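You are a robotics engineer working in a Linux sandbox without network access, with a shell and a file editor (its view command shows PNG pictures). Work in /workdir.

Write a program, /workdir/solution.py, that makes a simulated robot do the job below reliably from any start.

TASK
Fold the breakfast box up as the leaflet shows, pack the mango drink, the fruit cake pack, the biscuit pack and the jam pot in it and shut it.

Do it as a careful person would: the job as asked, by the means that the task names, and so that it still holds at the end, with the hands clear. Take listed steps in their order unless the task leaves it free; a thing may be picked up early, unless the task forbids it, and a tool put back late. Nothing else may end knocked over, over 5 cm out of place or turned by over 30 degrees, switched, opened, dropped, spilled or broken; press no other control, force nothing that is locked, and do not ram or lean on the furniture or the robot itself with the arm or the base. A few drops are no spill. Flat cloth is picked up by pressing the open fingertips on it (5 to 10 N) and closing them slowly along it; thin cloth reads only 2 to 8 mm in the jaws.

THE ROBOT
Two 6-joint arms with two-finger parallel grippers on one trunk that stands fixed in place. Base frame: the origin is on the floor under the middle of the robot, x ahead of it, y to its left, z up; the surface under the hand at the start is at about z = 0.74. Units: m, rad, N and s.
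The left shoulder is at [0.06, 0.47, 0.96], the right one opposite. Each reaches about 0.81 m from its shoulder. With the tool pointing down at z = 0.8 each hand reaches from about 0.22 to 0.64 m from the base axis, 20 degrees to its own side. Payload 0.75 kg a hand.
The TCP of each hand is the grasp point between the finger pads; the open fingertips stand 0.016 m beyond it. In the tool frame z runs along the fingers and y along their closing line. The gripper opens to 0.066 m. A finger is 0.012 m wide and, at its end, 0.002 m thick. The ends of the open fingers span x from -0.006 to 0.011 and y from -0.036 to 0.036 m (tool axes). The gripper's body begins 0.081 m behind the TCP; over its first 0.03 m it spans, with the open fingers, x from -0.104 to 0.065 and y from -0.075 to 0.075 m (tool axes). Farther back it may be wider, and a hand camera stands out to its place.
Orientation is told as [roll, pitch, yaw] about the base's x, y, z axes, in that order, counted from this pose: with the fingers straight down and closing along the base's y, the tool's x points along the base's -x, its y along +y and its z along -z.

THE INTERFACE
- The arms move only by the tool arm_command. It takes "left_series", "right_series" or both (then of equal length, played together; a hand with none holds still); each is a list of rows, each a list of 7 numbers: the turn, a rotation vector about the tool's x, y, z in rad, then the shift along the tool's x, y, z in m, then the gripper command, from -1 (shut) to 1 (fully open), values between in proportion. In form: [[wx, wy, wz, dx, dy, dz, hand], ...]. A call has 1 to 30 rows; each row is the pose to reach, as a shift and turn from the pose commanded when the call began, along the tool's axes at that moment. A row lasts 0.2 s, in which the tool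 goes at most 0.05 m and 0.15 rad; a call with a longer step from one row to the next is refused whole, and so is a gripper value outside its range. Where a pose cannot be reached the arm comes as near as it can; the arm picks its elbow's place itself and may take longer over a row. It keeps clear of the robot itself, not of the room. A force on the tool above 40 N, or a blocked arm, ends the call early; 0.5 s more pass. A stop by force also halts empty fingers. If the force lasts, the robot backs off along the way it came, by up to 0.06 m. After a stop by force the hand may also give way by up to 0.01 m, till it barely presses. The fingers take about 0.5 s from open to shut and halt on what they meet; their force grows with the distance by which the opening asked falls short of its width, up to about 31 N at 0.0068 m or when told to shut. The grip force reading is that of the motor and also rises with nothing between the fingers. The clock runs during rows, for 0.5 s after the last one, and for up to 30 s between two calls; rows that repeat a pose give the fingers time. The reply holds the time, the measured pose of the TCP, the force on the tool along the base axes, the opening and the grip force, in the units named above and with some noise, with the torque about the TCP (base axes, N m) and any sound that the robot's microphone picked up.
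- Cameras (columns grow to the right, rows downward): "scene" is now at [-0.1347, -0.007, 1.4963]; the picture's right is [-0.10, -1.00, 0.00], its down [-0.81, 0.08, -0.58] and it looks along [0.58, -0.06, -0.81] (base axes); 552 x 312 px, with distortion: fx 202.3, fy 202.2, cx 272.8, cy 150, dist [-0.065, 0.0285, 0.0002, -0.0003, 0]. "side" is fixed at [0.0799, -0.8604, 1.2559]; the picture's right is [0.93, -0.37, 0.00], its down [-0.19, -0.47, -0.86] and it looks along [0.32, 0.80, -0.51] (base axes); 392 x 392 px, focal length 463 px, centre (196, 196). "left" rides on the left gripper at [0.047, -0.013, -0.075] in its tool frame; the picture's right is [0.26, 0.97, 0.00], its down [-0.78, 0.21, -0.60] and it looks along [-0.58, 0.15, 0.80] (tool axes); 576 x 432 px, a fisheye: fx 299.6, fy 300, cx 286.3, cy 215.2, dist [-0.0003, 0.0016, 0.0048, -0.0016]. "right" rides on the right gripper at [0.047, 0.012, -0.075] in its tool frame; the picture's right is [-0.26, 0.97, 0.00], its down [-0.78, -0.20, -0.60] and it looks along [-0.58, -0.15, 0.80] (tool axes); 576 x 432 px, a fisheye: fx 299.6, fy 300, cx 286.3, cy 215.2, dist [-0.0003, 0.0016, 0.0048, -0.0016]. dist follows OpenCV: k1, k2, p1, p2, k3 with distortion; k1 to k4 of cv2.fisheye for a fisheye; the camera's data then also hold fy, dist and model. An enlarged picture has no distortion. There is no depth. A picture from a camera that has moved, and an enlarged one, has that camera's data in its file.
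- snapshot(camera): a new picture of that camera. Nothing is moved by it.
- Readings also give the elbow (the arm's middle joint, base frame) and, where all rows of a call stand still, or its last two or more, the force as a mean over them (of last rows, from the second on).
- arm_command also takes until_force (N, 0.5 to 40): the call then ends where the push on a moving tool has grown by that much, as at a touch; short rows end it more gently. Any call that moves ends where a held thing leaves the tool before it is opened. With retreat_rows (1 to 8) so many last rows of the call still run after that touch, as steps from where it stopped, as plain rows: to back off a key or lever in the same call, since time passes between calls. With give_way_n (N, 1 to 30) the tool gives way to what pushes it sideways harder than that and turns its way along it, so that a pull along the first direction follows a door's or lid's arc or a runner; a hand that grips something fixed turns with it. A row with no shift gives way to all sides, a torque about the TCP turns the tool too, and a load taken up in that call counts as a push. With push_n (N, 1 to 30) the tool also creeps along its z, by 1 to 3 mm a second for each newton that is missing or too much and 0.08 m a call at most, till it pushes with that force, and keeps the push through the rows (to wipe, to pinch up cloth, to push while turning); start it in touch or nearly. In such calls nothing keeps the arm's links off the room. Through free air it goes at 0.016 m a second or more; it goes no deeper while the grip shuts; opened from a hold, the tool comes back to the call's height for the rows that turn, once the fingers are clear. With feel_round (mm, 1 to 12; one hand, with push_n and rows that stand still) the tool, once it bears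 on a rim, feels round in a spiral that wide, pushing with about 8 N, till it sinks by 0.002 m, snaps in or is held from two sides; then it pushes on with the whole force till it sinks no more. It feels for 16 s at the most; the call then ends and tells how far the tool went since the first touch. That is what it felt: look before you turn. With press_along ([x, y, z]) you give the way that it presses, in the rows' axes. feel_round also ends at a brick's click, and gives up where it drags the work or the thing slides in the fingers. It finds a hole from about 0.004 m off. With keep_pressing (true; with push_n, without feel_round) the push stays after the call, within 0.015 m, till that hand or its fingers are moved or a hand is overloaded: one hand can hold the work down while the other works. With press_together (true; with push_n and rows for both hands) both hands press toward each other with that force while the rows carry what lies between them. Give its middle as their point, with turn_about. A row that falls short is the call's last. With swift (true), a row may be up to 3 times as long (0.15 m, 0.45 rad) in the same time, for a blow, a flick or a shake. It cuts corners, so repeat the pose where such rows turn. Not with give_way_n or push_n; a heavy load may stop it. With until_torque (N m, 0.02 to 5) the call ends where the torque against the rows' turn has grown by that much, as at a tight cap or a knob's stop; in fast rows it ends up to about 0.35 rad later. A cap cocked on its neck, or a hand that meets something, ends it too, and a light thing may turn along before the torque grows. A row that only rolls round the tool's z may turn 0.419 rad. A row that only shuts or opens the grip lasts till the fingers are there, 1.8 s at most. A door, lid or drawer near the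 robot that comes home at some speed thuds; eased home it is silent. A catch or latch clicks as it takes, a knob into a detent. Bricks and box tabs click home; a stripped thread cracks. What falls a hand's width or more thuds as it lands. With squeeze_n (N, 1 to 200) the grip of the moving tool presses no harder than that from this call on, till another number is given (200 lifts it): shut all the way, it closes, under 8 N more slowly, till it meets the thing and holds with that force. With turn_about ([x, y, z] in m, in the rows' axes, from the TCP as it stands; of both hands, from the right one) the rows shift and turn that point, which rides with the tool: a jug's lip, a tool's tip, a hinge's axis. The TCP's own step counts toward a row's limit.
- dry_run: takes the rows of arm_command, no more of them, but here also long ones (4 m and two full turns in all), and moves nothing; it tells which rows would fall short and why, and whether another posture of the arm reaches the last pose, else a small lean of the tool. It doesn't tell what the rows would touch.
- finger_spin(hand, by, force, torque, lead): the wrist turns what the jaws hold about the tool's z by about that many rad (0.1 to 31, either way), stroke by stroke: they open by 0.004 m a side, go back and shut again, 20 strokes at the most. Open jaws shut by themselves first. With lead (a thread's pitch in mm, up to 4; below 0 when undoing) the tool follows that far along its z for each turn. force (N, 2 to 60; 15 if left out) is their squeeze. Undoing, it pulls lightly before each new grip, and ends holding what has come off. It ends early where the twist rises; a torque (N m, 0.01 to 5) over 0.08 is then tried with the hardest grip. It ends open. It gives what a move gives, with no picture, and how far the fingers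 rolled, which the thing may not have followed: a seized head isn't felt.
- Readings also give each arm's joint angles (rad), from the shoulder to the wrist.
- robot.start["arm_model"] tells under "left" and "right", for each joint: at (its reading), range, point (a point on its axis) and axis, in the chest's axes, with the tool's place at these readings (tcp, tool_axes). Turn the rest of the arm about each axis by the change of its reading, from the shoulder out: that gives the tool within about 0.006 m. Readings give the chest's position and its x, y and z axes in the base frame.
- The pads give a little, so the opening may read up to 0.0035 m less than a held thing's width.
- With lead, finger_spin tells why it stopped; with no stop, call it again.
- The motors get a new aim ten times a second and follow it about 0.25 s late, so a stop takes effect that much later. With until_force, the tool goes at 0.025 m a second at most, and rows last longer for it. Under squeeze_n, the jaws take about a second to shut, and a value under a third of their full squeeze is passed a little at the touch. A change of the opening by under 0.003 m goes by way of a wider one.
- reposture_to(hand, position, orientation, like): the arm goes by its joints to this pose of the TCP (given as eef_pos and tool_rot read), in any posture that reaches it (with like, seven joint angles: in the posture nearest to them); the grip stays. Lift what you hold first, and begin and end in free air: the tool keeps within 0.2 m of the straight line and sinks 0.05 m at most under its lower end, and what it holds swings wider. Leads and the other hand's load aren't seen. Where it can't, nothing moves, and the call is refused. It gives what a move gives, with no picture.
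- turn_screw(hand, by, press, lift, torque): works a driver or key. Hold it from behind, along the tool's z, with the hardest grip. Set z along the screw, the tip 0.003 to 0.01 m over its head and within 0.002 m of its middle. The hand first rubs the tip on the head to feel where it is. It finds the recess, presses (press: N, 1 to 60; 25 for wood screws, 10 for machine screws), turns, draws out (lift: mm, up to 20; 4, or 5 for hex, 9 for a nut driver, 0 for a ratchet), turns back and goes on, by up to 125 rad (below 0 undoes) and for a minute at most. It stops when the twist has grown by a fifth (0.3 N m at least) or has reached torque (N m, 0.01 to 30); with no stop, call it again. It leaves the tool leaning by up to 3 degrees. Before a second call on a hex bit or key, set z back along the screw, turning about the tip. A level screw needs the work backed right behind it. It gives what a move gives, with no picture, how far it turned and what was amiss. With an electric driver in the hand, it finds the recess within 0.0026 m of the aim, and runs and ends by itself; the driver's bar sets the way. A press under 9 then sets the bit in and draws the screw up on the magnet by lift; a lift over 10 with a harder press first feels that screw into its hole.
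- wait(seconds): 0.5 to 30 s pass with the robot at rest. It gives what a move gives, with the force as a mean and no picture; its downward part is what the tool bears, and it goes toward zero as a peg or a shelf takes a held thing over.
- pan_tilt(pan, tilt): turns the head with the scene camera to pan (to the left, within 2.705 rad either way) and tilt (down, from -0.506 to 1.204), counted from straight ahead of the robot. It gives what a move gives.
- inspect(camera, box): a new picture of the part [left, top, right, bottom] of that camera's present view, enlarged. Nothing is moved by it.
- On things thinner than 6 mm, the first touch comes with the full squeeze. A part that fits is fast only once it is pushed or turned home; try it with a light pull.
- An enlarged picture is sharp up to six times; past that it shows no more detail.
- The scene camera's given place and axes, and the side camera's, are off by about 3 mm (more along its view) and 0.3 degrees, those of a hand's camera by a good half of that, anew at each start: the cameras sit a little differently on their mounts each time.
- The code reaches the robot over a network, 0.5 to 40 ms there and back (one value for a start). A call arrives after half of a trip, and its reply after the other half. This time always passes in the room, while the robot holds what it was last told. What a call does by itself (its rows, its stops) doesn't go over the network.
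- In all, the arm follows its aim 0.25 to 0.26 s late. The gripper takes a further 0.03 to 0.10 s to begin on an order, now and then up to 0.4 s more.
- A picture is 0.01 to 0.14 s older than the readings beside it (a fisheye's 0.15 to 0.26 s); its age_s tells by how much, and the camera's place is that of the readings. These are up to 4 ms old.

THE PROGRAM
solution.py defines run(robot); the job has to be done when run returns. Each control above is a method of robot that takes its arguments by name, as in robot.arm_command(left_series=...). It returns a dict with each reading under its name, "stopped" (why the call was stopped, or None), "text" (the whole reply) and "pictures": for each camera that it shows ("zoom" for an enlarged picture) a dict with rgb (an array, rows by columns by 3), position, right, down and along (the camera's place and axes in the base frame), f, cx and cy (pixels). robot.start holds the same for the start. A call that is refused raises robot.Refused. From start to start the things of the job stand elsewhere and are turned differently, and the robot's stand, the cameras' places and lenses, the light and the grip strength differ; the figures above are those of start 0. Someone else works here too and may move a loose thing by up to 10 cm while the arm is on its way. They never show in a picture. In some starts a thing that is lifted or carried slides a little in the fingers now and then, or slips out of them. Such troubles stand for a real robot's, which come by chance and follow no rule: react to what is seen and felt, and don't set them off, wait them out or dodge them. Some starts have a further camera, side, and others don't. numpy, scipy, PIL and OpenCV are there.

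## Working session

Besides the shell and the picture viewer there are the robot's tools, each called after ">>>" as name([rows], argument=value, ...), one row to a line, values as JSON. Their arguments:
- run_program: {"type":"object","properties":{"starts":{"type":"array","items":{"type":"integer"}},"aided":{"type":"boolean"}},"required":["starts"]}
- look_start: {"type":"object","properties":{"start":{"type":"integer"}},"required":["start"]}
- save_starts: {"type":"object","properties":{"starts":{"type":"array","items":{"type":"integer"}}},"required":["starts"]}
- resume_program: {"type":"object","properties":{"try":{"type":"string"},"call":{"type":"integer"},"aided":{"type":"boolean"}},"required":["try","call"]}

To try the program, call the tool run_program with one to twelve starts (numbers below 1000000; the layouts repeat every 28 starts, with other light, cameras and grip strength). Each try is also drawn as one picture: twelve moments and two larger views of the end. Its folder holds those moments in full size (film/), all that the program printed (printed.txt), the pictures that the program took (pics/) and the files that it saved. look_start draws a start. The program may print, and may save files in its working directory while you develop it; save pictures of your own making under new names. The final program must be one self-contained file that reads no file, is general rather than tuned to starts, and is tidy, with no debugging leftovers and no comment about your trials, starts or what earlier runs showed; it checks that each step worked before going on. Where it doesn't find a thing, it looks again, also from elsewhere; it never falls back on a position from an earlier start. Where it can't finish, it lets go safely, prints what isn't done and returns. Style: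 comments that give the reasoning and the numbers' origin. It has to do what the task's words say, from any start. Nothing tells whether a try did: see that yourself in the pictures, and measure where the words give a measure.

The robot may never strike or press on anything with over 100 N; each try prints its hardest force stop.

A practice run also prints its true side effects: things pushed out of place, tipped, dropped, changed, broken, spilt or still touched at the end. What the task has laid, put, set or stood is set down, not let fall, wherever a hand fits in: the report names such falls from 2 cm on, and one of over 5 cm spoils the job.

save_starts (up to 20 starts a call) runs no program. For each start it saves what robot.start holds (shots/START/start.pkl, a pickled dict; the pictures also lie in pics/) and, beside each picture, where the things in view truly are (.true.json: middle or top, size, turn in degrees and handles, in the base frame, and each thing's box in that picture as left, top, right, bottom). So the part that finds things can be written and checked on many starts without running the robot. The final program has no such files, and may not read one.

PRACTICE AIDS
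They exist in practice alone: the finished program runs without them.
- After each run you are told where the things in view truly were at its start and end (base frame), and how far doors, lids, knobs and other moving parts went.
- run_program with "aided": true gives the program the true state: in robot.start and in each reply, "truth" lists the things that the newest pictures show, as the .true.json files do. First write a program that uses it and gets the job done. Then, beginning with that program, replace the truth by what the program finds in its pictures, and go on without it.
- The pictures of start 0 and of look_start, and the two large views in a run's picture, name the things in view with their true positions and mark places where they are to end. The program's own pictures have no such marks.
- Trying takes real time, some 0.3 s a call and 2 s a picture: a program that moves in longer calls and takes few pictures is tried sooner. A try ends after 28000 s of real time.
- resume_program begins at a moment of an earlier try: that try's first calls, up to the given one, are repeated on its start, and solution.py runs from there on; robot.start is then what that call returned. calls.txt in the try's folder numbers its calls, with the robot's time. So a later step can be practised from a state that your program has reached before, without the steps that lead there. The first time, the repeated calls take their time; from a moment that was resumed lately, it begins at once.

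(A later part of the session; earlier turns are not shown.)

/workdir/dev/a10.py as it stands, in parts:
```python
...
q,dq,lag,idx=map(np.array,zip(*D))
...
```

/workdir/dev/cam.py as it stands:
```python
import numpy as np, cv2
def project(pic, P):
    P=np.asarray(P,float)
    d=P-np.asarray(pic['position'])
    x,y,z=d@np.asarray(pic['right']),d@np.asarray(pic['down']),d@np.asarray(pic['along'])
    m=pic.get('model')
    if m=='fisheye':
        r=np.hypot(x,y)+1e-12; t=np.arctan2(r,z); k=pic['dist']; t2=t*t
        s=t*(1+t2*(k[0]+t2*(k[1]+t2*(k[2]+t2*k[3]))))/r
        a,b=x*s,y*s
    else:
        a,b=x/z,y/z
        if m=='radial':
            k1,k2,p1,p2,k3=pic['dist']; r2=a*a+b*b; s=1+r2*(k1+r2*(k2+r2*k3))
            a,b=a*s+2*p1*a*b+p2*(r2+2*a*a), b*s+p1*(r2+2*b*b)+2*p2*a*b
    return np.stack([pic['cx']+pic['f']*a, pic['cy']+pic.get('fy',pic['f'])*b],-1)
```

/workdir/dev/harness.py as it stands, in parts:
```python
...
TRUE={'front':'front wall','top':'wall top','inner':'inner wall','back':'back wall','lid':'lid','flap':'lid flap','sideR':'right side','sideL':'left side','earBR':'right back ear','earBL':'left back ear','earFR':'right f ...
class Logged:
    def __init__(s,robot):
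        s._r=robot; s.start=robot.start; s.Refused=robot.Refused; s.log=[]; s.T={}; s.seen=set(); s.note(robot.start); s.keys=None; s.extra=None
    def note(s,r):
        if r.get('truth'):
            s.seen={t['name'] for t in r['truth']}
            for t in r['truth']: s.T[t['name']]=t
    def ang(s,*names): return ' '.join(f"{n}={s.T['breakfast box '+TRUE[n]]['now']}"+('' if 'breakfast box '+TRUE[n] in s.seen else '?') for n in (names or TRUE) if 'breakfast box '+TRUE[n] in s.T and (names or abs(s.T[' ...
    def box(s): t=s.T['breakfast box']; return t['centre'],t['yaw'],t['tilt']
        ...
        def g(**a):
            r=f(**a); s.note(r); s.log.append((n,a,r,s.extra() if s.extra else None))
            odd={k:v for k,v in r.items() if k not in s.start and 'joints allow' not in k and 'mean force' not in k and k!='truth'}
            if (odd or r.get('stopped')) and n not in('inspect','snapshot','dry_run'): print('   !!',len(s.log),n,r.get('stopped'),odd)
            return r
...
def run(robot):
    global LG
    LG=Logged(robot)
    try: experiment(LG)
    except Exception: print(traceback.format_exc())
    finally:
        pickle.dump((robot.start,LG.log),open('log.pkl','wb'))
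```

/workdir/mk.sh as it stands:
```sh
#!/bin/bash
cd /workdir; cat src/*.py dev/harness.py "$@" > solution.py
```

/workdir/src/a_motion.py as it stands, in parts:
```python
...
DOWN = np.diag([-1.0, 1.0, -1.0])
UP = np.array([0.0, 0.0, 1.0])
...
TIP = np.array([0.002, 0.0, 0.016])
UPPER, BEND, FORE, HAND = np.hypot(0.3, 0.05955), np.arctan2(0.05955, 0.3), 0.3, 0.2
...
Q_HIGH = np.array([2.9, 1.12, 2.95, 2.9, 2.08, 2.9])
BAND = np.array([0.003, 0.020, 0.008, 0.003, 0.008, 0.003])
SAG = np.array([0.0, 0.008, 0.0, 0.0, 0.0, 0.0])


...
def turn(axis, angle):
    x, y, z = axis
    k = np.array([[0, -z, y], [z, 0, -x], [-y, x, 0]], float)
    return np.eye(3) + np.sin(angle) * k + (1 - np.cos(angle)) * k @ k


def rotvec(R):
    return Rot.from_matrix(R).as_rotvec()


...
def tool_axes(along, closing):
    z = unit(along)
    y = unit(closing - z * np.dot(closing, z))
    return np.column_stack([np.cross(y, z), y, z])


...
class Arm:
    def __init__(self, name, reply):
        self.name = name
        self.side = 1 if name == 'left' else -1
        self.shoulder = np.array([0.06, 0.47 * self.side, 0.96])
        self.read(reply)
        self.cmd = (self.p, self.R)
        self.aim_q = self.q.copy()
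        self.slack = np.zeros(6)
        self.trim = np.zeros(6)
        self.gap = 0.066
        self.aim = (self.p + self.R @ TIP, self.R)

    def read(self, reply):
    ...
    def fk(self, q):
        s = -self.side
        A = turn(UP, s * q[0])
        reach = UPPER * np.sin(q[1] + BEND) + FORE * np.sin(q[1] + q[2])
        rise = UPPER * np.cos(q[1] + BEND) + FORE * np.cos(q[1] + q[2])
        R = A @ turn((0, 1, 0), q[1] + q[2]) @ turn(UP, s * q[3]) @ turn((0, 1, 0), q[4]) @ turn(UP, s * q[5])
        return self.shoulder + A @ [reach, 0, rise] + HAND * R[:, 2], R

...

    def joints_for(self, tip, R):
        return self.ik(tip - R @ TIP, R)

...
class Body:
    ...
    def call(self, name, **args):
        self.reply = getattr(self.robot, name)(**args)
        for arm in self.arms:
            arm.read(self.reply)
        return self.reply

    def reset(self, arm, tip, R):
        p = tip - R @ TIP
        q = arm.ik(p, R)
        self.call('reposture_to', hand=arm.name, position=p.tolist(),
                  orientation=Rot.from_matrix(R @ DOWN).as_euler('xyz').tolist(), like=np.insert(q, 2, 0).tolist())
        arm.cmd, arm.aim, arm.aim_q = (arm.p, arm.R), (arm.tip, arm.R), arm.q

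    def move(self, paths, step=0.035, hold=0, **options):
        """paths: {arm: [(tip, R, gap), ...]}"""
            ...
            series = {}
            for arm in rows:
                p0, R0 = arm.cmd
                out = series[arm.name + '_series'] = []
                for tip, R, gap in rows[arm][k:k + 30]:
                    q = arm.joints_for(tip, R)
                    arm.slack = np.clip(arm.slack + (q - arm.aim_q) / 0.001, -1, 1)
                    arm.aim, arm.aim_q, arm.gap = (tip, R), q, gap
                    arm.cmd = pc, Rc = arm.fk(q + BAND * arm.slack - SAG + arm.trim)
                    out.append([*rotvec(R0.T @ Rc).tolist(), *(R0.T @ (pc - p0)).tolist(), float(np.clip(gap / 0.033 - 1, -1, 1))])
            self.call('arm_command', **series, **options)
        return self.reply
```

```bash
cd /workdir && cat >> dev/a10.py <<'E'
def jac(a,q):
    p,R=a.fk(q); J=np.zeros((6,6))
    for j in range(6):
        d=np.zeros(6); d[j]=1e-6; p2,R2=a.fk(q+d); J[:,j]=np.r_[p2-p,rotvec(R2@R.T)]/1e-6
    return J
try:
    import matplotlib; print('mpl')
except Exception: print('no mpl')
for u in (14,15,40):
    m=idx[:,0]==u; sg=np.clip(dq[m]/.003,-1,1); e=lag[m]+sg*[.003,.019,.007,.003,.0045,.0035]; e[:,1]-=.043*(re+rf)[m]
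    for j in (0,1,2,3,4): print(u,j,' '.join(f'{v*1000:3.0f}' for v in e[:,j]))
    print(u,'q',' '.join(f'{v*10:3.0f}' for v in q[m,2]))
E
python3 dev/a10.py | tail -19
```

```text
no mpl
14 0   3  -1  -1   0  -1  -1   2  -0  -3  -1   1   1  -1  -0  -1   0  -0   3  -1  -0  -1  -3  -1  -0  -2  -2  -2  -0  -1   0   0   2  -2  -0  -1  -1  -1  -2  -4   0   1  -1  -0  -1   2  -1  -1  -3   0  -1   0  -0  -2  -1  -1   5
14 1  -6   1   4   2  -3  -2   8   5   1   2  -9  -0  -1   1  -2  -0  -2   5   3  -3  -6   2  11  -1   6   2   4  -8  -1   1   1  -7   1   4   6   6  -5  -4  -1   6   2   4   5   4  -7   0   3 -25   6 -17 -13  -1   8   8   7  -5
14 2   2  -1  -9  -3   4   1  -9  -3  -3  -0 -11  -4  -3  -1   4  -1   2   6   2   0   7   0  -7  -2  -2   6  -4  -8   6  -3  -2   1  -1 -12 -15  -5  10   2   0   0  -0  -7  -4  -4  -0  -2  -5   0 -10  -1  -2   2  -8  -7  -1   3
14 3   2  -4  -2  -2   0  -4  -4  -3  -3  -4  -5  -4  -2   4  -1  -3  -0 -21  -3  -9  -3   1  -6  -4   2   5   6 -22   6  -2  -4  -7   1   0  -1  -1  -1  -5   2 -10 -22  -3  -3  -5  -2  -1  -4  -2  -4  -2  -0  -8  -9  -1   0   2
14 4  -3  -0   3   3  -7  -1   5  -3  -2   6   7   1  -1   5  -2   6  -6  -4   1   2  -7   2   8   6  -2   2   8   7  -6  -1   1  -2   2   7   7   1 -10  -2  -4  -3   4   6   5   2   1   0   5  -3   5   0  -4   3   5   7   6  -6
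14 q  21  12  12  13  11   8   9  10  11  11  11  11  10  17  18  18  19  19  18  18  18  15  15  14  15  15  15  15  14  18  18  18  20   7   6   8   7  21  21  20  22  13  13  13  14  16  17  18  18  18  18  11  11  14  14  21
15 0   6  -1  -1   0   1   1   3  -2   6   4  -1  -1  -0   3   0   0   1   1   2   2   3  -1   2   1   1  -1   0   1  -4  -2   1   0  -1   0  -1   4  -0   4   1  -1   1  -0   1   0   0   1  -1   1  -1   2  -1  -1  -3  -1  -1   4
15 1  -5   8   4   9   9   3  -1   1  -0   2   1  -0   0   3 -33  14   3   1   2  -1   3   1   9  -0  -1  -4   3   4   8  -1  -0   3   1 -16   6   3  -4   4   5 -25   2   1   1   0  -1  -3  -5   9  21  10  14  12   6   9   1  -2
15 2   0 -24 -11  -8 -11  -2  -1  -4  -0  -2   1   0   5 -14  -6  -6  -8  -2  -3  -0  -6  -1  -4   1  -5   8  -5  -5   3   4   0  -7  -0  -5  -6  -3   2  -9  -9  -4  -8  -3 -14  -4  -0  -0   5 -24 -31 -14 -11 -16  -0 -16   5   0
15 3   8  -1  -2  -4  -5   6  -1   8   3  -6   4   2   7  -4  -1  -0  -1   3   3   0   5   3  -3   1   4  -1   3  -5   1   7   3   3   0  -3  -3  -8   2  -2  -1   3  -3   1  -0   7   2   2   3  -4   1  -9  -4   3   3  10   6   7
15 4   3  18   6   4  10   2   3   4   1   1   2   2  -3   8   2  -0   3   2   3   1   7   4   5   3   7  -1   6   6  -1  -3   2   6   1   6   4  -0  -0   9   4   4   6   7   5   2   0  -0  -2  21  21   9   7  11   5  16  -1  -4
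15 q  21   7   6   8   8  13  12  12  11  16  15  15  15   9   9  10  10  16  17  17  18  15  16  15  15  15  15  17  16  11  10  10   9  13  13  14  13  10  11  11  11  11  10  11   9   8   6   6   7   8   8  10  11  14  14  21
40 0   5   2   3  -0   1   1   1   0  -2  -2   0  -2   1  -2   1  -1   3   0   2   2   1   1   0   5  -2   1  -1   2  -1  -1   1   1   1  -2   2   1   1   1   1   1   0   1  -1   1  -1   0  -0   2  -1   2   2  -2  -2  -0   2   5
40 1  -9   2  -1   2   6 -33   0   4   7  -2  -6   3  18   3 -13   2   9  -0   5   0   1   7   9   4   3 -16   2   0  10   4  -5  -1   2  12  10  -9 -25   1   7   6  -0   4   7  34   9  -1  -1   6  -0   5  14   6   9  10   7   1
40 2   4   6   8   5  -2   4   2  -3  -3   0   5   0  -9   0  -3   3  -7   1  -1  -2  -1  -2  -9  11   2  -4  -1   7  -5   1   6  -2   5 -20 -10  -6  13  -4 -10  -7  -0  -2 -12 -19 -17  -1   5  -5  -8  -7  -1  -5  -2 -12   2  -4
40 3   5  -1  -1   3   3  -6  -9  -3   0  -3   2  -1  -0   3  -4   2  -6   3  -1   1   3  -2  -0  -3   9   0   3   0   3  -2  -3  -6  -3   0  -2  -1  -2  -0  -2   0   1   3   2   0   4   1   1  -2   1  -4   0   7   1   7   2   2
40 4  -3  -3  -7   0   0  -5   2   0  -3   2  -1   1  -0   3  -1   1   4  -5  -1  -2   3   5   9  -1  -2   5  -3  -4  -1  -5  -6  -0  -3  12   3   3  -6  -3   6   4  -6   1   9   7  15 -10  -6   5   4   4  -4   4   1  11   2  -0
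40 q  21  17  16  15  16  16  15  16  16  18  17  17  17  14  14  13  13  18  18  19  19  17  18  18  18  15  16  15  15  15  15  15  15   6   8   8   8  14  14  16  16  10   8   8   7  15  14  12  13  13  13  11  11  14  14  21
```

```bash
cd /workdir && python3 - <<'E'
s=open('src/a_motion.py').read()
s=s.replace("""BAND = np.array([0.003, 0.020, 0.008, 0.003, 0.008, 0.003])
SAG = np.array([0.0, 0.008, 0.0, 0.0, 0.0, 0.0])
""","""STIFF = np.array([250.0, 265.0, 227.0, 78.0, 70.0, 10.0])
""")
s=s.replace("""        self.cmd = (self.p, self.R)
""","""        self.cmd = self.fk(self.q - np.eye(6)[1] * 0.012)
""")
s=s.replace("""    def joints_for(""","""    def jacobian(self, q):
        p, R = self.fk(q)
        moved = [self.fk(q + d) for d in np.eye(6) * 1e-6]
        return np.array([np.r_[p2 - p + (R2 - R) @ TIP, rotvec(R2 @ R.T)] for p2, R2 in moved]).T / 1e-6

    def lead(self, q):
        a, b = UPPER * np.sin(q[1] + BEND), FORE * np.sin(q[1] + q[2])
        sag = np.array([0, 68 * a + 52 * b - 5, 16 - 52 * a - 28 * b, 0, 34 * a + 11 * b - 9, 0])
        band = np.array([3, 9 + 26 * a + 20 * b, 7, 3, 4.5, 3])
        return (band * self.slack - sag) / 1000 + self.trim

    def joints_for(""")
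s=s.replace("arm.fk(q + BAND * arm.slack - SAG + arm.trim)","arm.fk(q + arm.lead(q) + arm.jacobian(q)[:3].T @ arm.push / STIFF)")
s=s.replace("        self.trim = np.zeros(6)\n","        self.trim = np.zeros(6)\n        self.push = np.zeros(3)\n")
s=s.replace("arm.cmd, arm.aim, arm.aim_q = (arm.p, arm.R), (arm.tip, arm.R), arm.q","arm.cmd, arm.aim, arm.aim_q = (p, R), (arm.tip, arm.R), arm.q")
open('src/a_motion.py','w').write(s)
s=open('dev/harness.py').read()
s=s.replace("""    global LG
""","""    global LG
    import sys
    keep=sys.stdout; sys.stdout=open('dev.txt','w',buffering=1)
""").replace("        pickle.dump((robot.start","        sys.stdout=keep\n        pickle.dump((robot.start")
s+='''
CENTRES={'front':(0,-117.1),'top':(0,-146.2),'inner':(0,-174.6),'back':(0,117.4),'lid':(0,229.3),'flap':(0,336.7),'sideR':(122.1,0),'sideL':(-122.1,0),'earBR':(122,117),'earBL':(-122,117),'earFR':(122,-117.3),'earFL':(-122,-117.3),'wingR':(112,232.7),'wingL':(-112,232.7)}
def true_pose(truth):
    T={t['name']:t for t in truth}; b=T['breakfast box']; A=[0j]; Bp=[complex(*b['centre'][:2])]
    for k,c in (('front',-91.5j),('back',91.5j),('sideR',96.5),('sideL',-96.5)):
        if 'breakfast box '+TRUE[k] in T: A.append(c); Bp.append(complex(*T['breakfast box '+TRUE[k]]['pivot'][:2]))
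    if all(abs(T.get('breakfast box '+n,{'now':9})['now'])<2 for n in('lid','back wall')):
        for k,c in (('lid',142.7j),('flap',315.6j),('wingR',92+229.4j),('wingL',-92+229.4j)):
            if 'breakfast box '+TRUE[k] in T: A.append(c); Bp.append(complex(*T['breakfast box '+TRUE[k]]['pivot'][:2]))
    A=np.array(A)/1000; Bp=np.array(Bp)
    z=np.sum((Bp-Bp.mean())*np.conj(A-A.mean()))+.003*np.exp(1j*np.radians(b['yaw'])); z/=abs(z); c=Bp.mean()-z*A.mean()
    return c.real,c.imag,float(np.angle(z))
'''
open('dev/harness.py','w').write(s)
E
cat > dev/e5.py <<'E'
def experiment(robot):
    b=Body(robot); L,Rr=b.arms
    robot.extra=lambda:[(a.cmd,a.aim,a.aim_q.copy()) for a in b.arms]
    def show(a,tag=''): print(tag,len(robot.log),a.name[0],b.reply['time_s'],np.round(a.tip*1000,1),'e',np.round((a.tip-a.aim[0])*1000,1),'F',a.force,robot.ang(),*robot.box())
    def zoom(cam,P,half):
        pic=cams[cam]; uv=project(pic,P); H,W=pic['rgb'].shape[:2]
        robot.inspect(camera=cam,box=[float(uv[0]-half*W/H),float(uv[1]-half),float(uv[0]+half*W/H),float(uv[1]+half)])
    b.move({a:[(np.array([.36,.30*a.side,.92]),turn(UP,-a.side*1.2)@DOWN,.066)] for a in b.arms}); show(L); show(Rr)
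    robot.pan_tilt(pan=0,tilt=0.95)
    cams=dict(robot.start['pictures']); cams['scene']=robot.snapshot(camera='scene')['pictures']['scene']
    def W(x,y,z): return c+B@np.array([x,y,z])/1000
    def pose():
        x,y,yaw=true_pose(b.reply['truth']); return np.array([x,y,.74]),turn(UP,yaw)
    c,B=pose()
    Rh=tool_axes([0.15,0.45,-1],np.array([-1,0.3,0]))
    b.move({Rr:[(W(-20,60,30),Rh,0)]}); show(Rr)
    b.move({Rr:[(W(-20,60,3),Rh,0)]},step=.008); show(Rr)
    Rr.push=-UP*15; b.move({Rr:[(W(-20,60,3),Rh,0)]},step=.008); show(Rr)
    for k,(lean,gap,cl,depth) in enumerate([(0,0,(1,0),5),(0,0,(0,1),5),(0,.066,(1,0),5),(.35,0,(1,0),5),(.35,.066,(1,0),2),(.35,.066,(1,0),6)]):
        c,B=pose(); print('variant',lean,gap,cl,depth)
        Rl=B@turn(UP,np.pi)@tool_axes([lean,-0.1,-1],np.array([*cl,0]))
        off=Rl@np.array([0,gap/2,0])+B[:,0]*(0 if gap else .005 if cl[1] else .002)
        def F(r,a,dz=0): return (W(96.5+r*np.cos(np.radians(a)),-45,1.5+dz+r*np.sin(np.radians(a)))+off,Rl,gap)
        b.move({L:[F(60,0,30)]}); show(L)
        b.move({L:[F(60,0,-2)]},step=.008); show(L)
        b.move({L:[F(50-depth,0,-2)]},step=.003); show(L,'in')
        for a in (8,16): b.move({L:[F(50-depth,a)]},step=.003); show(L,a)
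        if k<5: b.move({L:[F(65,10)]},step=.01); show(L,'off')
    zoom('side',W(130,-55,20),40); robot.snapshot(camera='left'); robot.snapshot(camera='scene')
    for r,a in ((44,30),(44,40),(38,50),(35,60),(35,75),(35,85)): b.move({L:[F(r,a)]},step=.003); show(L,a)
    zoom('side',W(130,-55,20),40); robot.snapshot(camera='left'); robot.snapshot(camera='scene')
    b.move({L:[F(70,30)]},step=.01); show(L,a)
    for t in (1,2,4,8): b.call('wait',seconds=t); show(L)
E
./mk.sh dev/cam.py dev/e5.py
```

```text
(no output)
```

>>> run_program(starts=[7], aided=true)

```text
start 7: the program ran to its end; ended at 85 s after 58 calls; force stops 0; side effects: hk box is still touched; picture: runs/009_start7/film.png
truly, at the start (base frame, m): breakfast box middle [0.462, 0.07, 0.741], turned -175.0 degrees; mango drink middle [0.319, 0.318, 0.756], turned 78.0 degrees; breakfast box inside top [0.462, 0.068, 0.743], turned -175.0 degrees; fruit cake pack middle [0.329, 0.442, 0.756], turned -48.0 degrees; biscuit pack middle [0.327, -0.371, 0.753], turned -134.0 degrees; jam pot middle [0.445, -0.479, 0.757], turned 174.0 degrees; breakfast box inner wall middle [0.446, 0.244, 0.741], turned to -0.0 degrees (shut 90.0, open 0.0); breakfast box wall top middle [0.448, 0.215, 0.741], turned to -0.0 degrees (shut 90.0, open 0.0); breakfast box front wall middle [0.451, 0.187, 0.741], turned to -0.0 degrees (shut 90.0, open 0.0); breakfast box right lid wing middle [0.373, -0.172, 0.741], turned to 0.0 degrees (shut 90.0, open 0.0); breakfast box right back ear middle [0.352, -0.058, 0.741], turned to 0.0 degrees (shut 90.0, open 0.0); breakfast box right front ear middle [0.329, 0.175, 0.741], turned to -0.0 degrees (shut 90.0, open 0.0); breakfast box left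 front ear middle [0.572, 0.198, 0.741], turned to -0.0 degrees (shut 90.0, open 0.0); breakfast box lid middle [0.484, -0.158, 0.741], turned to 0.0 degrees (shut 90.0, open 0.0); breakfast box back wall middle [0.473, -0.047, 0.741], turned to -0.0 degrees (shut 90.0, open 0.0); breakfast box right side middle [0.341, 0.058, 0.741], turned to 0.0 degrees (shut 90.0, open 0.0)
truly, at the end (base frame, m): breakfast box middle [0.463, 0.07, 0.741], turned -175.0 degrees; mango drink middle [0.319, 0.318, 0.756], turned 78.0 degrees; breakfast box inside top [0.463, 0.068, 0.743], turned -175.0 degrees; fruit cake pack middle [0.329, 0.442, 0.756], turned -48.0 degrees; biscuit pack middle [0.327, -0.371, 0.753], turned -134.0 degrees; jam pot middle [0.445, -0.479, 0.757], turned 174.0 degrees; breakfast box back wall middle [0.474, -0.047, 0.741], turned to 0.1 degrees (shut 90.0, open 0.0); breakfast box right side middle [0.341, 0.059, 0.742], turned to 1.1 degrees (shut 90.0, open 0.0); breakfast box right front ear middle [0.331, 0.176, 0.742], turned to -0.0 degrees (shut 90.0, open 0.0); breakfast box left side middle [0.585, 0.081, 0.742], turned to 0.1 degrees (shut 90.0, open 0.0); breakfast box left back ear middle [0.595, -0.035, 0.742], turned to 0.1 degrees (shut 90.0, open 0.0); breakfast box right back ear middle [0.352, -0.057, 0.742], turned to 0.0 degrees (shut 90.0, open 0.0); breakfast box front wall middle [0.452, 0.187, 0.742], turned to -0.0 degrees (shut 90.0, open 0.0); breakfast box lid middle [0.484, -0.158, 0.742], turned to -0.1 degrees (shut 90.0, open 0.0); breakfast box wall top middle [0.45, 0.216, 0.742], turned to -0.0 degrees (shut 90.0, open 0.0); breakfast box inner wall middle [0.447, 0.244, 0.742], turned to -0.0 degrees (shut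 90.0, open 0.0)
truly, parts that move: breakfast box inner wall turns from 90 (shut) to 0 (open) degrees: -0 at the start, -0 to -0 on the way, -0 at the end; breakfast box wall top turns from 90 (shut) to 0 (open) degrees: -0 at the start, -0 to -0 on the way, -0 at the end; breakfast box front wall turns from 90 (shut) to 0 (open) degrees: -0 at the start, -0 to -0 on the way, -0 at the end; breakfast box right lid wing turns from 90 (shut) to 0 (open) degrees: 0 at the start, 0 to 0 on the way, 0 at the end; breakfast box right back ear turns from 90 (shut) to 0 (open) degrees: 0 at the start, 0 to 0 on the way, 0 at the end; breakfast box right front ear turns from 90 (shut) to 0 (open) degrees: -0 at the start, -0 to -0 on the way, -0 at the end; breakfast box left front ear turns from 90 (shut) to 0 (open) degrees: -0 at the start, -0 to -0 on the way, -0 at the end; breakfast box lid turns from 90 (shut) to 0 (open) degrees: 0 at the start, -0.1 to 0 on the way, -0.1 at the end
```

```bash
cd /workdir; cat > last.sh <<'E'
#!/bin/bash
d=$(ls -d /workdir/runs/* | tail -1); echo $d; cut -c1-${2:-220} $d/dev.txt | tail -${1:-100}
E
chmod +x last.sh; ./last.sh
```

```text
/workdir/runs/009_start7
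 1 l 3.0 [360.5 299.  921.4] e [ 0.5 -1.   1.4] F [ 6.6 -3.   0.4]  [0.462, 0.07, 0.741] -175.0 0
 1 r 3.0 [ 360.1 -298.3  922.5] e [0.1 1.7 2.5] F [5.7 3.8 1.1]  [0.462, 0.07, 0.741] -175.0 0
 4 r 7.0 [485.3  11.9 769.3] e [-2.2 -0.3 -0.7] F [-8.2 -8.3  2. ]  [0.462, 0.07, 0.741] -175.0 0
 5 r 8.3 [485.8  14.6 745.1] e [-1.7  2.5  2.1] F [-8.3 -8.6  4.1]  [0.462, 0.07, 0.741] -175.0 0
 6 r 9.1 [486.3  14.8 744.8] e [-1.1  2.7  1.8] F [ 5.6  4.1 17.1]  [0.463, 0.07, 0.741] -175.0 0
variant 0 0 (1, 0) 5
 7 l 11.2 [302.  101.6 772.9] e [1.3 1.4 1.4] F [-2.8  4.7  1.6]  [0.463, 0.07, 0.741] -175.0 0
 8 l 12.6 [300.5 100.7 741.1] e [-0.2  0.5  1.6] F [-0.1  1.1  9.9]  [0.463, 0.07, 0.741] -175.0 0
in 9 l 14.1 [311.2 100.2 740.8] e [-4.4 -1.5  1.3] F [-9.3  6.2  5.2]  [0.463, 0.07, 0.741] -175.0 0
8 10 l 15.3 [317.2 101.8 749.1] e [1.1 0.2 1.3] F [ 0.  -0.2 -3.6] sideR=1.3 [0.463, 0.07, 0.741] -175.0 0
16 11 l 16.4 [319.3 101.7 755.1] e [ 1.9 -0.1  1.2] F [-1.6  0.3 -4.7] sideR=1.3 [0.463, 0.07, 0.741] -175.0 0
off 12 l 17.6 [298.5 100.5 753.6] e [1.8 0.7 0.8] F [ 4.5 -5.6 -2.7] sideR=1.3 [0.463, 0.07, 0.741] -175.0 0
variant 0 0 (0, 1) 5
 13 l 21.1 [300.3 100.2 773.2] e [2.5 0.4 1.7] F [ 2.1 -2.7 -4. ] sideR=1.3 [0.463, 0.07, 0.741] -175.0 0
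 14 l 22.5 [299.3 101.4 740.3] e [1.5 1.6 0.8] F [0.2 1.1 4.9] sideR=1.3 [0.463, 0.07, 0.741] -175.0 0
in 15 l 24.1 [307.8 100.6 740.1] e [-5.  -0.6  0.6] F [-10.2   6.6   4.4] sideR=1.2 [0.463, 0.07, 0.741] -175.0 0
8 16 l 25.2 [313.9 101.2 748.3] e [0.7 0.  0.5] F [-0.2  0.9 -3.6] sideR=1.4 [0.463, 0.07, 0.741] -175.0 0
16 17 l 26.4 [316.  101.3 755.1] e [ 1.5 -0.1  1.2] F [-0.6  0.9 -4. ] sideR=1.4 [0.463, 0.07, 0.741] -175.0 0
off 18 l 27.5 [295.8  99.9 753.2] e [1.9 0.5 0.4] F [ 3.5 -5.4 -3.2] sideR=1.4 [0.463, 0.07, 0.741] -175.0 0
variant 0 0.066 (1, 0) 5
 19 l 31.1 [336.9 104.1 771.1] e [ 1.3  0.8 -0.4] F [-3.9  4.6  2.3] sideR=1.4 [0.463, 0.07, 0.741] -175.0 0
 20 l 32.5 [337.4 104.2 743.4] e [1.7 1.  3.9] F [-3.4  4.4 10.8] sideR=1.4 [0.463, 0.07, 0.741] -175.0 0
in 21 l 34.0 [346.1 101.  743.5] e [-4.5 -3.7  4. ] F [-10.2   5.9   8.3] sideR=1.4 [0.463, 0.07, 0.741] -175.0 0
8 22 l 35.2 [352.2 104.8 750. ] e [1.2 0.1 2.2] F [ 1.2 -0.6 -4. ] sideR=1.3 [0.463, 0.07, 0.741] -175.0 0
16 23 l 36.3 [353.8 105.1 755.1] e [1.5 0.3 1.2] F [-0.5  0.5 -4.2] sideR=1.3 [0.463, 0.07, 0.741] -175.0 0
off 24 l 37.5 [332.7 103.2 753.3] e [1.1 0.3 0.5] F [ 4.4 -6.1 -3.7] sideR=1.3 [0.463, 0.07, 0.741] -175.0 0
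variant 0.35 0 (1, 0) 5
 25 l 38.8 [302.6  99.6 771.7] e [ 1.5 -0.9  0.2] F [ 2.6 -6.5 -3.6] sideR=1.3 [0.463, 0.07, 0.741] -175.0 0
 26 l 40.2 [301.5 100.4 741.9] e [ 0.4 -0.1  2.4] F [-4.7  7.2  7.7] sideR=1.3 [0.463, 0.07, 0.741] -175.0 0
in 27 l 41.8 [312.   97.3 742. ] e [-4.  -4.5  2.5] F [-5.6  3.1  3.8] sideR=1.3 [0.463, 0.07, 0.741] -175.0 0
8 28 l 42.9 [318.6 100.3 750. ] e [ 2.1 -1.6  2.2] F [ 2.1 -3.3 -3.8] sideR=1.4 [0.463, 0.07, 0.741] -175.0 0
16 29 l 44.1 [319.7 102.1 755. ] e [2.  0.1 1.1] F [-1.4  0.4 -3.8] sideR=1.4 [0.463, 0.07, 0.741] -175.0 0
off 30 l 45.2 [299.1 102.2 753.8] e [2.1 2.1 1. ] F [ 2.7 -4.8 -3.9] sideR=1.4 [0.463, 0.07, 0.741] -175.0 0
variant 0.35 0.066 (1, 0) 2
 31 l 46.2 [334.3 104.9 784. ] e [0.3 0.5 1.7] F [-0.1  0.8 -4.4] sideR=1.4 [0.463, 0.07, 0.741] -175.0 0
 32 l 47.5 [335.2 105.9 752.8] e [1.2 1.5 2.5] F [-4.6  1.8  8.4] sideR=1.4 [0.463, 0.07, 0.741] -175.0 0
in 33 l 48.9 [342.8 103.9 752.7] e [-3.2 -1.6  2.4] F [-8.8  5.3  8.3] sideR=1.4 [0.463, 0.07, 0.741] -175.0 0
8 34 l 50.0 [348.3 106.1 759.4] e [1.9 0.6 0.4] F [-0.3 -0.2 -4.6] sideR=1.4 [0.463, 0.07, 0.741] -175.0 0
16 35 l 51.2 [349.9 105.7 766.2] e [ 2.1 -0.   0.6] F [-0.4 -0.1 -4.2] sideR=1.4 [0.463, 0.07, 0.741] -175.0 0
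off 36 l 52.1 [332.4 104.8 763.5] e [ 2.4  0.8 -0.1] F [ 3.1 -5.3 -4.1] sideR=1.4 [0.463, 0.07, 0.741] -175.0 0
variant 0.35 0.066 (1, 0) 6
 37 l 52.9 [335.8 105.4 782.9] e [1.8 0.9 0.6] F [-0.5  0.8 -3.9] sideR=1.4 [0.463, 0.07, 0.741] -175.0 0
 38 l 54.2 [335.8 105.8 752.7] e [1.8 1.2 2.4] F [-2.1  0.9  9.3] sideR=1.4 [0.463, 0.07, 0.741] -175.0 0
in 39 l 56.0 [346.9 104.1 752.6] e [-3.  -1.9  2.3] F [-8.7  4.8  6.3] sideR=1.4 [0.463, 0.07, 0.741] -175.0 0
8 40 l 57.2 [351.7 106.9 758.7] e [1.3 0.9 0.3] F [-1.1  1.4 -3.8] sideR=1.1 [0.463, 0.07, 0.741] -175.0 0
16 41 l 58.3 [353.3 106.3 765.3] e [1.6 0.1 0.9] F [-0.6  1.1 -3.9] sideR=1.1 [0.463, 0.07, 0.741] -175.0 0
30 45 l 59.8 [357.8 106.3 775.7] e [ 1.9 -0.3  1.4] F [-1.   1.4 -4. ] sideR=1.1 [0.463, 0.07, 0.741] -175.0 0
40 46 l 61.0 [361.6 107.5 781.3] e [1.4 0.5 0.7] F [-0.9  1.1 -4. ] sideR=1.1 [0.463, 0.07, 0.741] -175.0 0
50 47 l 62.3 [370.2 108.4 781.6] e [0.7 0.6 0.2] F [-3.2  4.8  0.5] sideR=1.1 [0.463, 0.07, 0.741] -175.0 0
60 48 l 63.5 [376.7 109.6 783. ] e [0.3 1.2 0.4] F [-4.1  5.4 -0.3] sideR=1.1 [0.463, 0.07, 0.741] -175.0 0
75 49 l 64.8 [385.1 110.2 785.6] e [ 0.3  1.  -0.5] F [-2.9  4.4  0.1] sideR=1.1 [0.463, 0.07, 0.741] -175.0 0
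85 50 l 66.0 [391.1 111.1 787.3] e [0.4 1.4 0.1] F [-5.   5.2  0.5] sideR=1.1 [0.463, 0.07, 0.741] -175.0 0
85 54 l 68.0 [334.7 104.5 788.4] e [ 1.3 -0.   1.1] F [ 4.1 -6.  -2. ] sideR=1.1 [0.463, 0.07, 0.741] -175.0 0
 55 l 69.5 [334.3 104.1 788.6] e [ 0.9 -0.4  1.3] F [ 2.3 -6.3 -3.5] sideR=1.1 [0.463, 0.07, 0.741] -175.0 0
 56 l 72.1 [334.2 104.3 788.9] e [ 0.8 -0.2  1.6] F [ 2.9 -6.  -2.7] sideR=1.1 [0.463, 0.07, 0.741] -175.0 0
 57 l 76.6 [333.9 104.4 789.2] e [ 0.5 -0.1  1.9] F [ 2.9 -5.5 -1.8] sideR=1.1 [0.463, 0.07, 0.741] -175.0 0
 58 l 85.2 [333.7 104.4 790. ] e [ 0.3 -0.1  2.7] F [ 1.1 -3.2 -1.8] sideR=1.1 [0.463, 0.07, 0.741] -175.0 0
```

```bash
cd /workdir && cat > dev/ex.py <<'E'
class Ex(Body):
    def __init__(s,robot,src=None,call=None):
        super().__init__(robot); s.cams=dict(robot.start['pictures'])
        robot.extra=lambda:pickle.loads(pickle.dumps([a.__dict__ for a in s.arms]))
        if src:
            st,log=pickle.load(open(f'/workdir/runs/{src}/log.pkl','rb')); s.cams=dict(st['pictures']); robot.log=log[:call]; robot.first=st
            for n,a,r,e in log[:call]:
                robot.note(r); s.cams.update({k:v for k,v in r['pictures'].items() if k!='zoom'})
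            for a,e in zip(s.arms,log[call-1][3]):
                if isinstance(e,dict): a.__dict__.update(e); a.read(robot.start)
                else: a.cmd,a.aim,a.aim_q=e
        s.pose()
    def show(s,a,tag=''): print(tag,len(s.robot.log),a.name[0],s.reply['time_s'],np.round(s.B.T@(a.tip-s.c)*1000,1),'e',np.round(s.B.T@(a.tip-a.aim[0])*1000,1),'F',a.force,s.robot.ang(),*s.robot.box())
    def zoom(s,cam,P,half):
        pic=s.cams[cam]; uv=project(pic,P); H,W=pic['rgb'].shape[:2]
        s.robot.inspect(camera=cam,box=[float(uv[0]-half*W/H),float(uv[1]-half),float(uv[0]+half*W/H),float(uv[1]+half)])
    def snap(s,cam): s.cams[cam]=s.robot.snapshot(camera=cam)['pictures'][cam]
    def W(s,x,y,z): return s.c+s.B@np.array([x,y,z])/1000
    def pose(s):
        x,y,yaw=true_pose([s.robot.T[n] for n in s.robot.seen|{'breakfast box'}]); s.c,s.B=np.array([x,y,.74]),turn(UP,yaw)
E
sed -i "s/pickle.dump((robot.start,LG.log)/pickle.dump((LG.first,LG.log)/; s/s._r=robot; s.start=robot.start;/s._r=robot; s.first=s.start=robot.start;/" dev/harness.py
cat > dev/e6.py <<'E'
def experiment(robot):
    print(robot.start.keys())
    b=Ex(robot,'009_start7',39); L,Rr=b.arms; Rr.push=-UP*15; Rr.gap=0; B=b.B; W=b.W; show=b.show
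    lean,gap=.35,.066
    Rl=B@turn(UP,np.pi)@tool_axes([lean,-0.1,-1],np.array([1,0,0])); off=Rl@np.array([0,gap/2,0])
    def F(x,z): return (W(x,-45,z)+off,Rl,gap)
    def pic(): b.zoom('side',W(146,-45,5),16); robot.inspect(camera='left',box=[300,120,460,240]); b.snap('scene')
    show(L); pic()
    for x,z in ((136,0),(132,0),(132,1),(132,2),(132,3),(132,4)): b.move({L:[F(x,z)]},step=.004); show(L)
    pic()
    for x,z in ((132,5),(132,7),(132,10),(131,14)): b.move({L:[F(x,z)]},step=.004); show(L)
    pic()
E
./mk.sh dev/cam.py dev/ex.py dev/e6.py
```

```text
(no output)
```

>>> resume_program(try="009_start7", call=39, aided=true)

```text
start 7: the program ran to its end; ended at 64 s after 19 calls; force stops 0; side effects: hk box is still touched; picture: runs/010_start7/film.png
truly, at the start (base frame, m): breakfast box middle [0.462, 0.07, 0.741], turned -175.0 degrees; mango drink middle [0.319, 0.318, 0.756], turned 78.0 degrees; breakfast box inside top [0.462, 0.068, 0.743], turned -175.0 degrees; fruit cake pack middle [0.329, 0.442, 0.756], turned -48.0 degrees; biscuit pack middle [0.327, -0.371, 0.753], turned -134.0 degrees; jam pot middle [0.445, -0.479, 0.757], turned 174.0 degrees; breakfast box inner wall middle [0.446, 0.244, 0.741], turned to -0.0 degrees (shut 90.0, open 0.0); breakfast box wall top middle [0.448, 0.215, 0.741], turned to -0.0 degrees (shut 90.0, open 0.0); breakfast box front wall middle [0.451, 0.187, 0.741], turned to -0.0 degrees (shut 90.0, open 0.0); breakfast box right lid wing middle [0.373, -0.172, 0.741], turned to 0.0 degrees (shut 90.0, open 0.0); breakfast box right back ear middle [0.352, -0.058, 0.741], turned to 0.0 degrees (shut 90.0, open 0.0); breakfast box right front ear middle [0.329,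 0.175, 0.741], turned to -0.0 degrees (shut 90.0, open 0.0); breakfast box left front ear middle [0.572, 0.198, 0.741], turned to -0.0 degrees (shut 90.0, open 0.0); breakfast box lid middle [0.484, -0.158, 0.741], turned to 0.0 degrees (shut 90.0, open 0.0); breakfast box back wall middle [0.473, -0.047, 0.741], turned to -0.0 degrees (shut 90.0, open 0.0); breakfast box right side middle [0.341, 0.058, 0.741], turned to 0.0 degrees (shut 90.0, open 0.0)
truly, at the end (base frame, m): breakfast box middle [0.467, 0.069, 0.741], turned -176.0 degrees; mango drink middle [0.319, 0.318, 0.756], turned 78.0 degrees; breakfast box inside top [0.467, 0.067, 0.743], turned -176.0 degrees; fruit cake pack middle [0.329, 0.442, 0.756], turned -48.0 degrees; biscuit pack middle [0.327, -0.371, 0.753], turned -134.0 degrees; jam pot middle [0.445, -0.479, 0.757], turned 174.0 degrees; breakfast box right side middle [0.345, 0.061, 0.742], turned to 0.2 degrees (shut 90.0, open 0.0); breakfast box back wall middle [0.474, -0.048, 0.741], turned to 0.1 degrees (shut 90.0, open 0.0); breakfast box right front ear middle [0.337, 0.178, 0.742], turned to -0.0 degrees (shut 90.0, open 0.0); breakfast box left side middle [0.589, 0.077, 0.742], turned to 0.1 degrees (shut 90.0, open 0.0); breakfast box left back ear middle [0.596, -0.04, 0.742], turned to 0.1 degrees (shut 90.0, open 0.0); breakfast box front wall middle [0.459, 0.186, 0.742], turned to 0.2 degrees (shut 90.0, open 0.0); breakfast box right back ear middle [0.353, -0.055, 0.742], turned to 0.0 degrees (shut 90.0, open 0.0); breakfast box wall top middle [0.457, 0.215, 0.742], turned to -0.0 degrees (shut 90.0, open 0.0); breakfast box lid middle [0.482, -0.16, 0.742], turned to -0.1 degrees (shut 90.0, open 0.0); breakfast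 box inner wall middle [0.455, 0.243, 0.742], turned to -0.0 degrees (shut 90.0, open 0.0)
truly, parts that move: breakfast box inner wall turns from 90 (shut) to 0 (open) degrees: -0 at the start, -0 to -0 on the way, -0 at the end; breakfast box wall top turns from 90 (shut) to 0 (open) degrees: -0 at the start, -0 to -0 on the way, -0 at the end; breakfast box front wall turns from 90 (shut) to 0 (open) degrees: -0 at the start, -0 to 0.2 on the way, 0.2 at the end; breakfast box right lid wing turns from 90 (shut) to 0 (open) degrees: 0 at the start, 0 to 0 on the way, 0 at the end; breakfast box right back ear turns from 90 (shut) to 0 (open) degrees: 0 at the start, 0 to 0 on the way, 0 at the end; breakfast box right front ear turns from 90 (shut) to 0 (open) degrees: -0 at the start, -0 to -0 on the way, -0 at the end; breakfast box left front ear turns from 90 (shut) to 0 (open) degrees: -0 at the start, -0 to -0 on the way, -0 at the end; breakfast box lid turns from 90 (shut) to 0 (open) degrees: 0 at the start, -0.1 to 0 on the way, -0.1 at the end
```

```bash
cd /workdir; ./last.sh; cat > dev/sheet.py <<'E'
import sys,glob,cv2,numpy as np,os
# sheet.py run pattern cols width [first last]
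d=sorted(glob.glob('/workdir/runs/'+sys.argv[1]+'*'))[-1]; fs=sorted(f for p in sys.argv[2].split(',') for f in glob.glob(d+'/pics/*'+p+'*.png')); cols=int(sys.argv[3]); w=int(sys.argv[4])
if len(sys.argv)>5: fs=[f for f in fs if int(sys.argv[5])<=int(os.path.basename(f)[:3])<=int(sys.argv[6])]
ims=[cv2.imread(f) for f in fs]; h=min(int(w*i.shape[0]/i.shape[1]) for i in ims); h=max(h,int(np.median([w*i.shape[0]/i.shape[1] for i in ims])*.9)) if h<np.median([w*i.shape[0]/i.shape[1] for i in ims])-2 else h
S=np.zeros((h*-(-len(fs)//cols),w*cols,3),np.uint8)
for k,(f,i) in enumerate(zip(fs,ims)):
    s=min(w/i.shape[1],h/i.shape[0]); i=cv2.resize(i,None,fx=s,fy=s,interpolation=cv2.INTER_AREA)[:h,:w].copy(); cv2.putText(i,os.path.basename(f)[:3],(3,15),0,.5,(0,0,255),1)
    S[k//cols*h:k//cols*h+i.shape[0],k%cols*w:k%cols*w+i.shape[1]]=i
cv2.imwrite('/workdir/pics/g.png',S)
E
python3 dev/sheet.py 010 zoom 3 400
```

```text
/workdir/runs/010_start7
dict_keys(['stopped', 'text', 'time_s', 'left_eef_pos', 'left_tool_rot', 'left_contact_force', 'left_torque', 'left_finger_gap', 'left_finger_force', 'left_joint angles', 'left_elbow', 'right_eef_pos', 'right_tool_rot', 
 39 l 56.0 [112.5 -44.6  12.6] e [3.2 1.5 2.3] F [-7.3  4.8  6.5] sideR=1.4 [0.463, 0.07, 0.741] -175.0 0
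 43 l 57.1 [112.5 -43.1  12.3] e [7.7 3.  1.5] F [-13.7   7.    7.6] sideR=1.2 [0.463, 0.07, 0.741] -175.0 0
 44 l 57.9 [112.2 -42.7  12.2] e [11.3  3.3  1.4] F [-16.5   9.   10.4] sideR=1.2 [0.463, 0.07, 0.741] -175.0 0
 45 l 58.6 [109.3 -43.6  12.6] e [8.5 2.5 0.8] F [-9.6  1.  -2.1]  [0.466, 0.069, 0.741] -176.0 0
 46 l 59.4 [108.6 -43.4  12.9] e [7.8 2.7 0.1] F [-9.2  0.7 -3.3]  [0.466, 0.069, 0.741] -176.0 0
 47 l 60.1 [108.4 -43.2  13.1] e [ 7.6  2.9 -0.7] F [-7.5  0.6 -3.7]  [0.466, 0.069, 0.741] -176.0 0
 48 l 60.9 [108.3 -43.1  13.4] e [ 7.4  3.  -1.4] F [-6.5 -1.8 -3.5]  [0.467, 0.069, 0.741] -176.0 0
 52 l 61.8 [107.8 -42.7  14.3] e [ 7.   3.4 -1.5] F [-6.4 -2.9 -3.2]  [0.467, 0.069, 0.741] -176.0 0
 53 l 62.5 [ 99.9 -46.6  18.8] e [-0.9 -0.5  1. ] F [-0.6  0.4 -4.3]  [0.467, 0.069, 0.741] -176.0 0
 54 l 63.3 [ 99.2 -46.5  21.7] e [-1.7 -0.4  0.9] F [-1.   0.7 -3.2]  [0.467, 0.069, 0.741] -176.0 0
 55 l 64.3 [ 98.3 -46.2  25.5] e [-1.5 -0.1  0.7] F [-0.5  1.  -4.1]  [0.467, 0.069, 0.741] -176.0 0
```

View /workdir/pics/g.png

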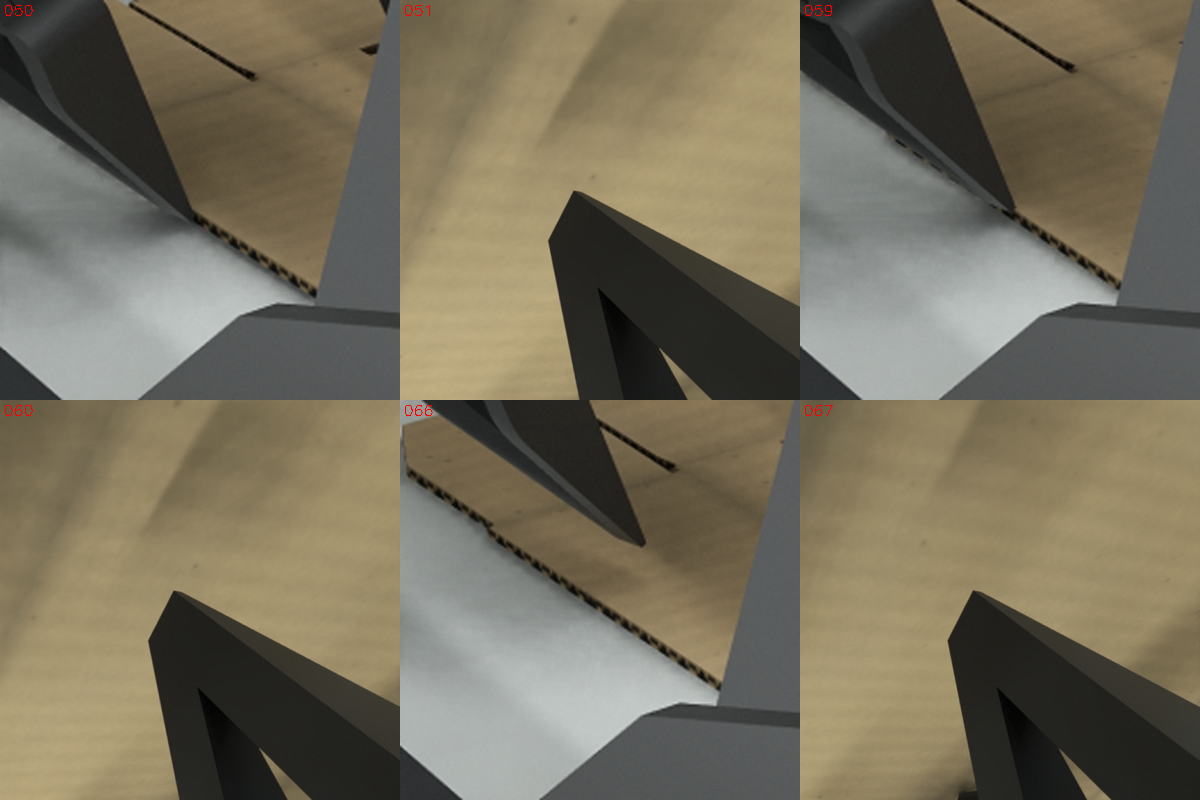

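```bash
cd /workdir && cat > dev/e6.py <<'E'
def experiment(robot):
    b=Ex(robot); L,Rr=b.arms; W=b.W
    b.move({a:[(np.array([.36,.2*a.side,.88]),turn(UP,-a.side*1.2)@DOWN,.066)] for a in b.arms})
    b.snap('scene')
    Rh=tool_axes([0.2,0.6,-1],np.array([-1,0.3,0]))
    b.move({Rr:[(W(-30,10,30),Rh,0),(W(-30,10,10),Rh,0),(W(-30,10,3),Rh,0)]})
    Rr.push=-UP*22; b.move({Rr:[(W(-30,10,3),Rh,0)]},step=.008); b.show(Rr)
    V=[[(0,0,(1,0),6,-1),(.35,0,(1,0),6,-1),(0,.066,(1,0),6,-1)],[(.7,.066,(1,0),8,-3),(1,.066,(1,0),8,-3),(1,0,(1,0),8,-3)],[(.6,0,(0,1),6,-1),(1,0,(0,1),8,-2),(.6,.066,(0,1),8,-1)]]
    pick={0.0:0}
    import hashlib
    k=int(os.getcwd().split('start')[1])//28
    for lean,gap,cl,depth,z0 in V[k]:
      try:
        b.pose(); B=b.B; print('variant',lean,gap,cl,depth)
        Rl=B@turn(UP,np.pi)@tool_axes([lean,0,-1],np.array([*cl,0]))
        off=Rl@np.array([0,gap/2,0]) if cl[0] else Rl@np.array([.005,0,0])*[1,1,-1]
        def F(x,z): return (W(x,-35,z)+off,Rl,gap)
        def show(x,z): print(x,z,len(robot.log),np.round(B.T@(L.tip-off-b.c)*1000,1),L.force,L.opening,robot.ang('sideR'),*robot.box()[:2])
        b.move({L:[F(154,30),F(154,10),F(154,3),F(154,z0)]}); show(154,z0)
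        for x in (149,145,146-depth): b.move({L:[F(x,z0)]},step=.005); show(x,z0)
        for z in (0,1,2,3,4.5,6,8): b.move({L:[F(x,z)]},step=.005); show(x,z)
        b.move({L:[F(156,10)]},step=.01); show(156,10)
      except Failed as e: print(e)
E
./mk.sh dev/cam.py dev/ex.py dev/e6.py
```

```text
(no output)
```

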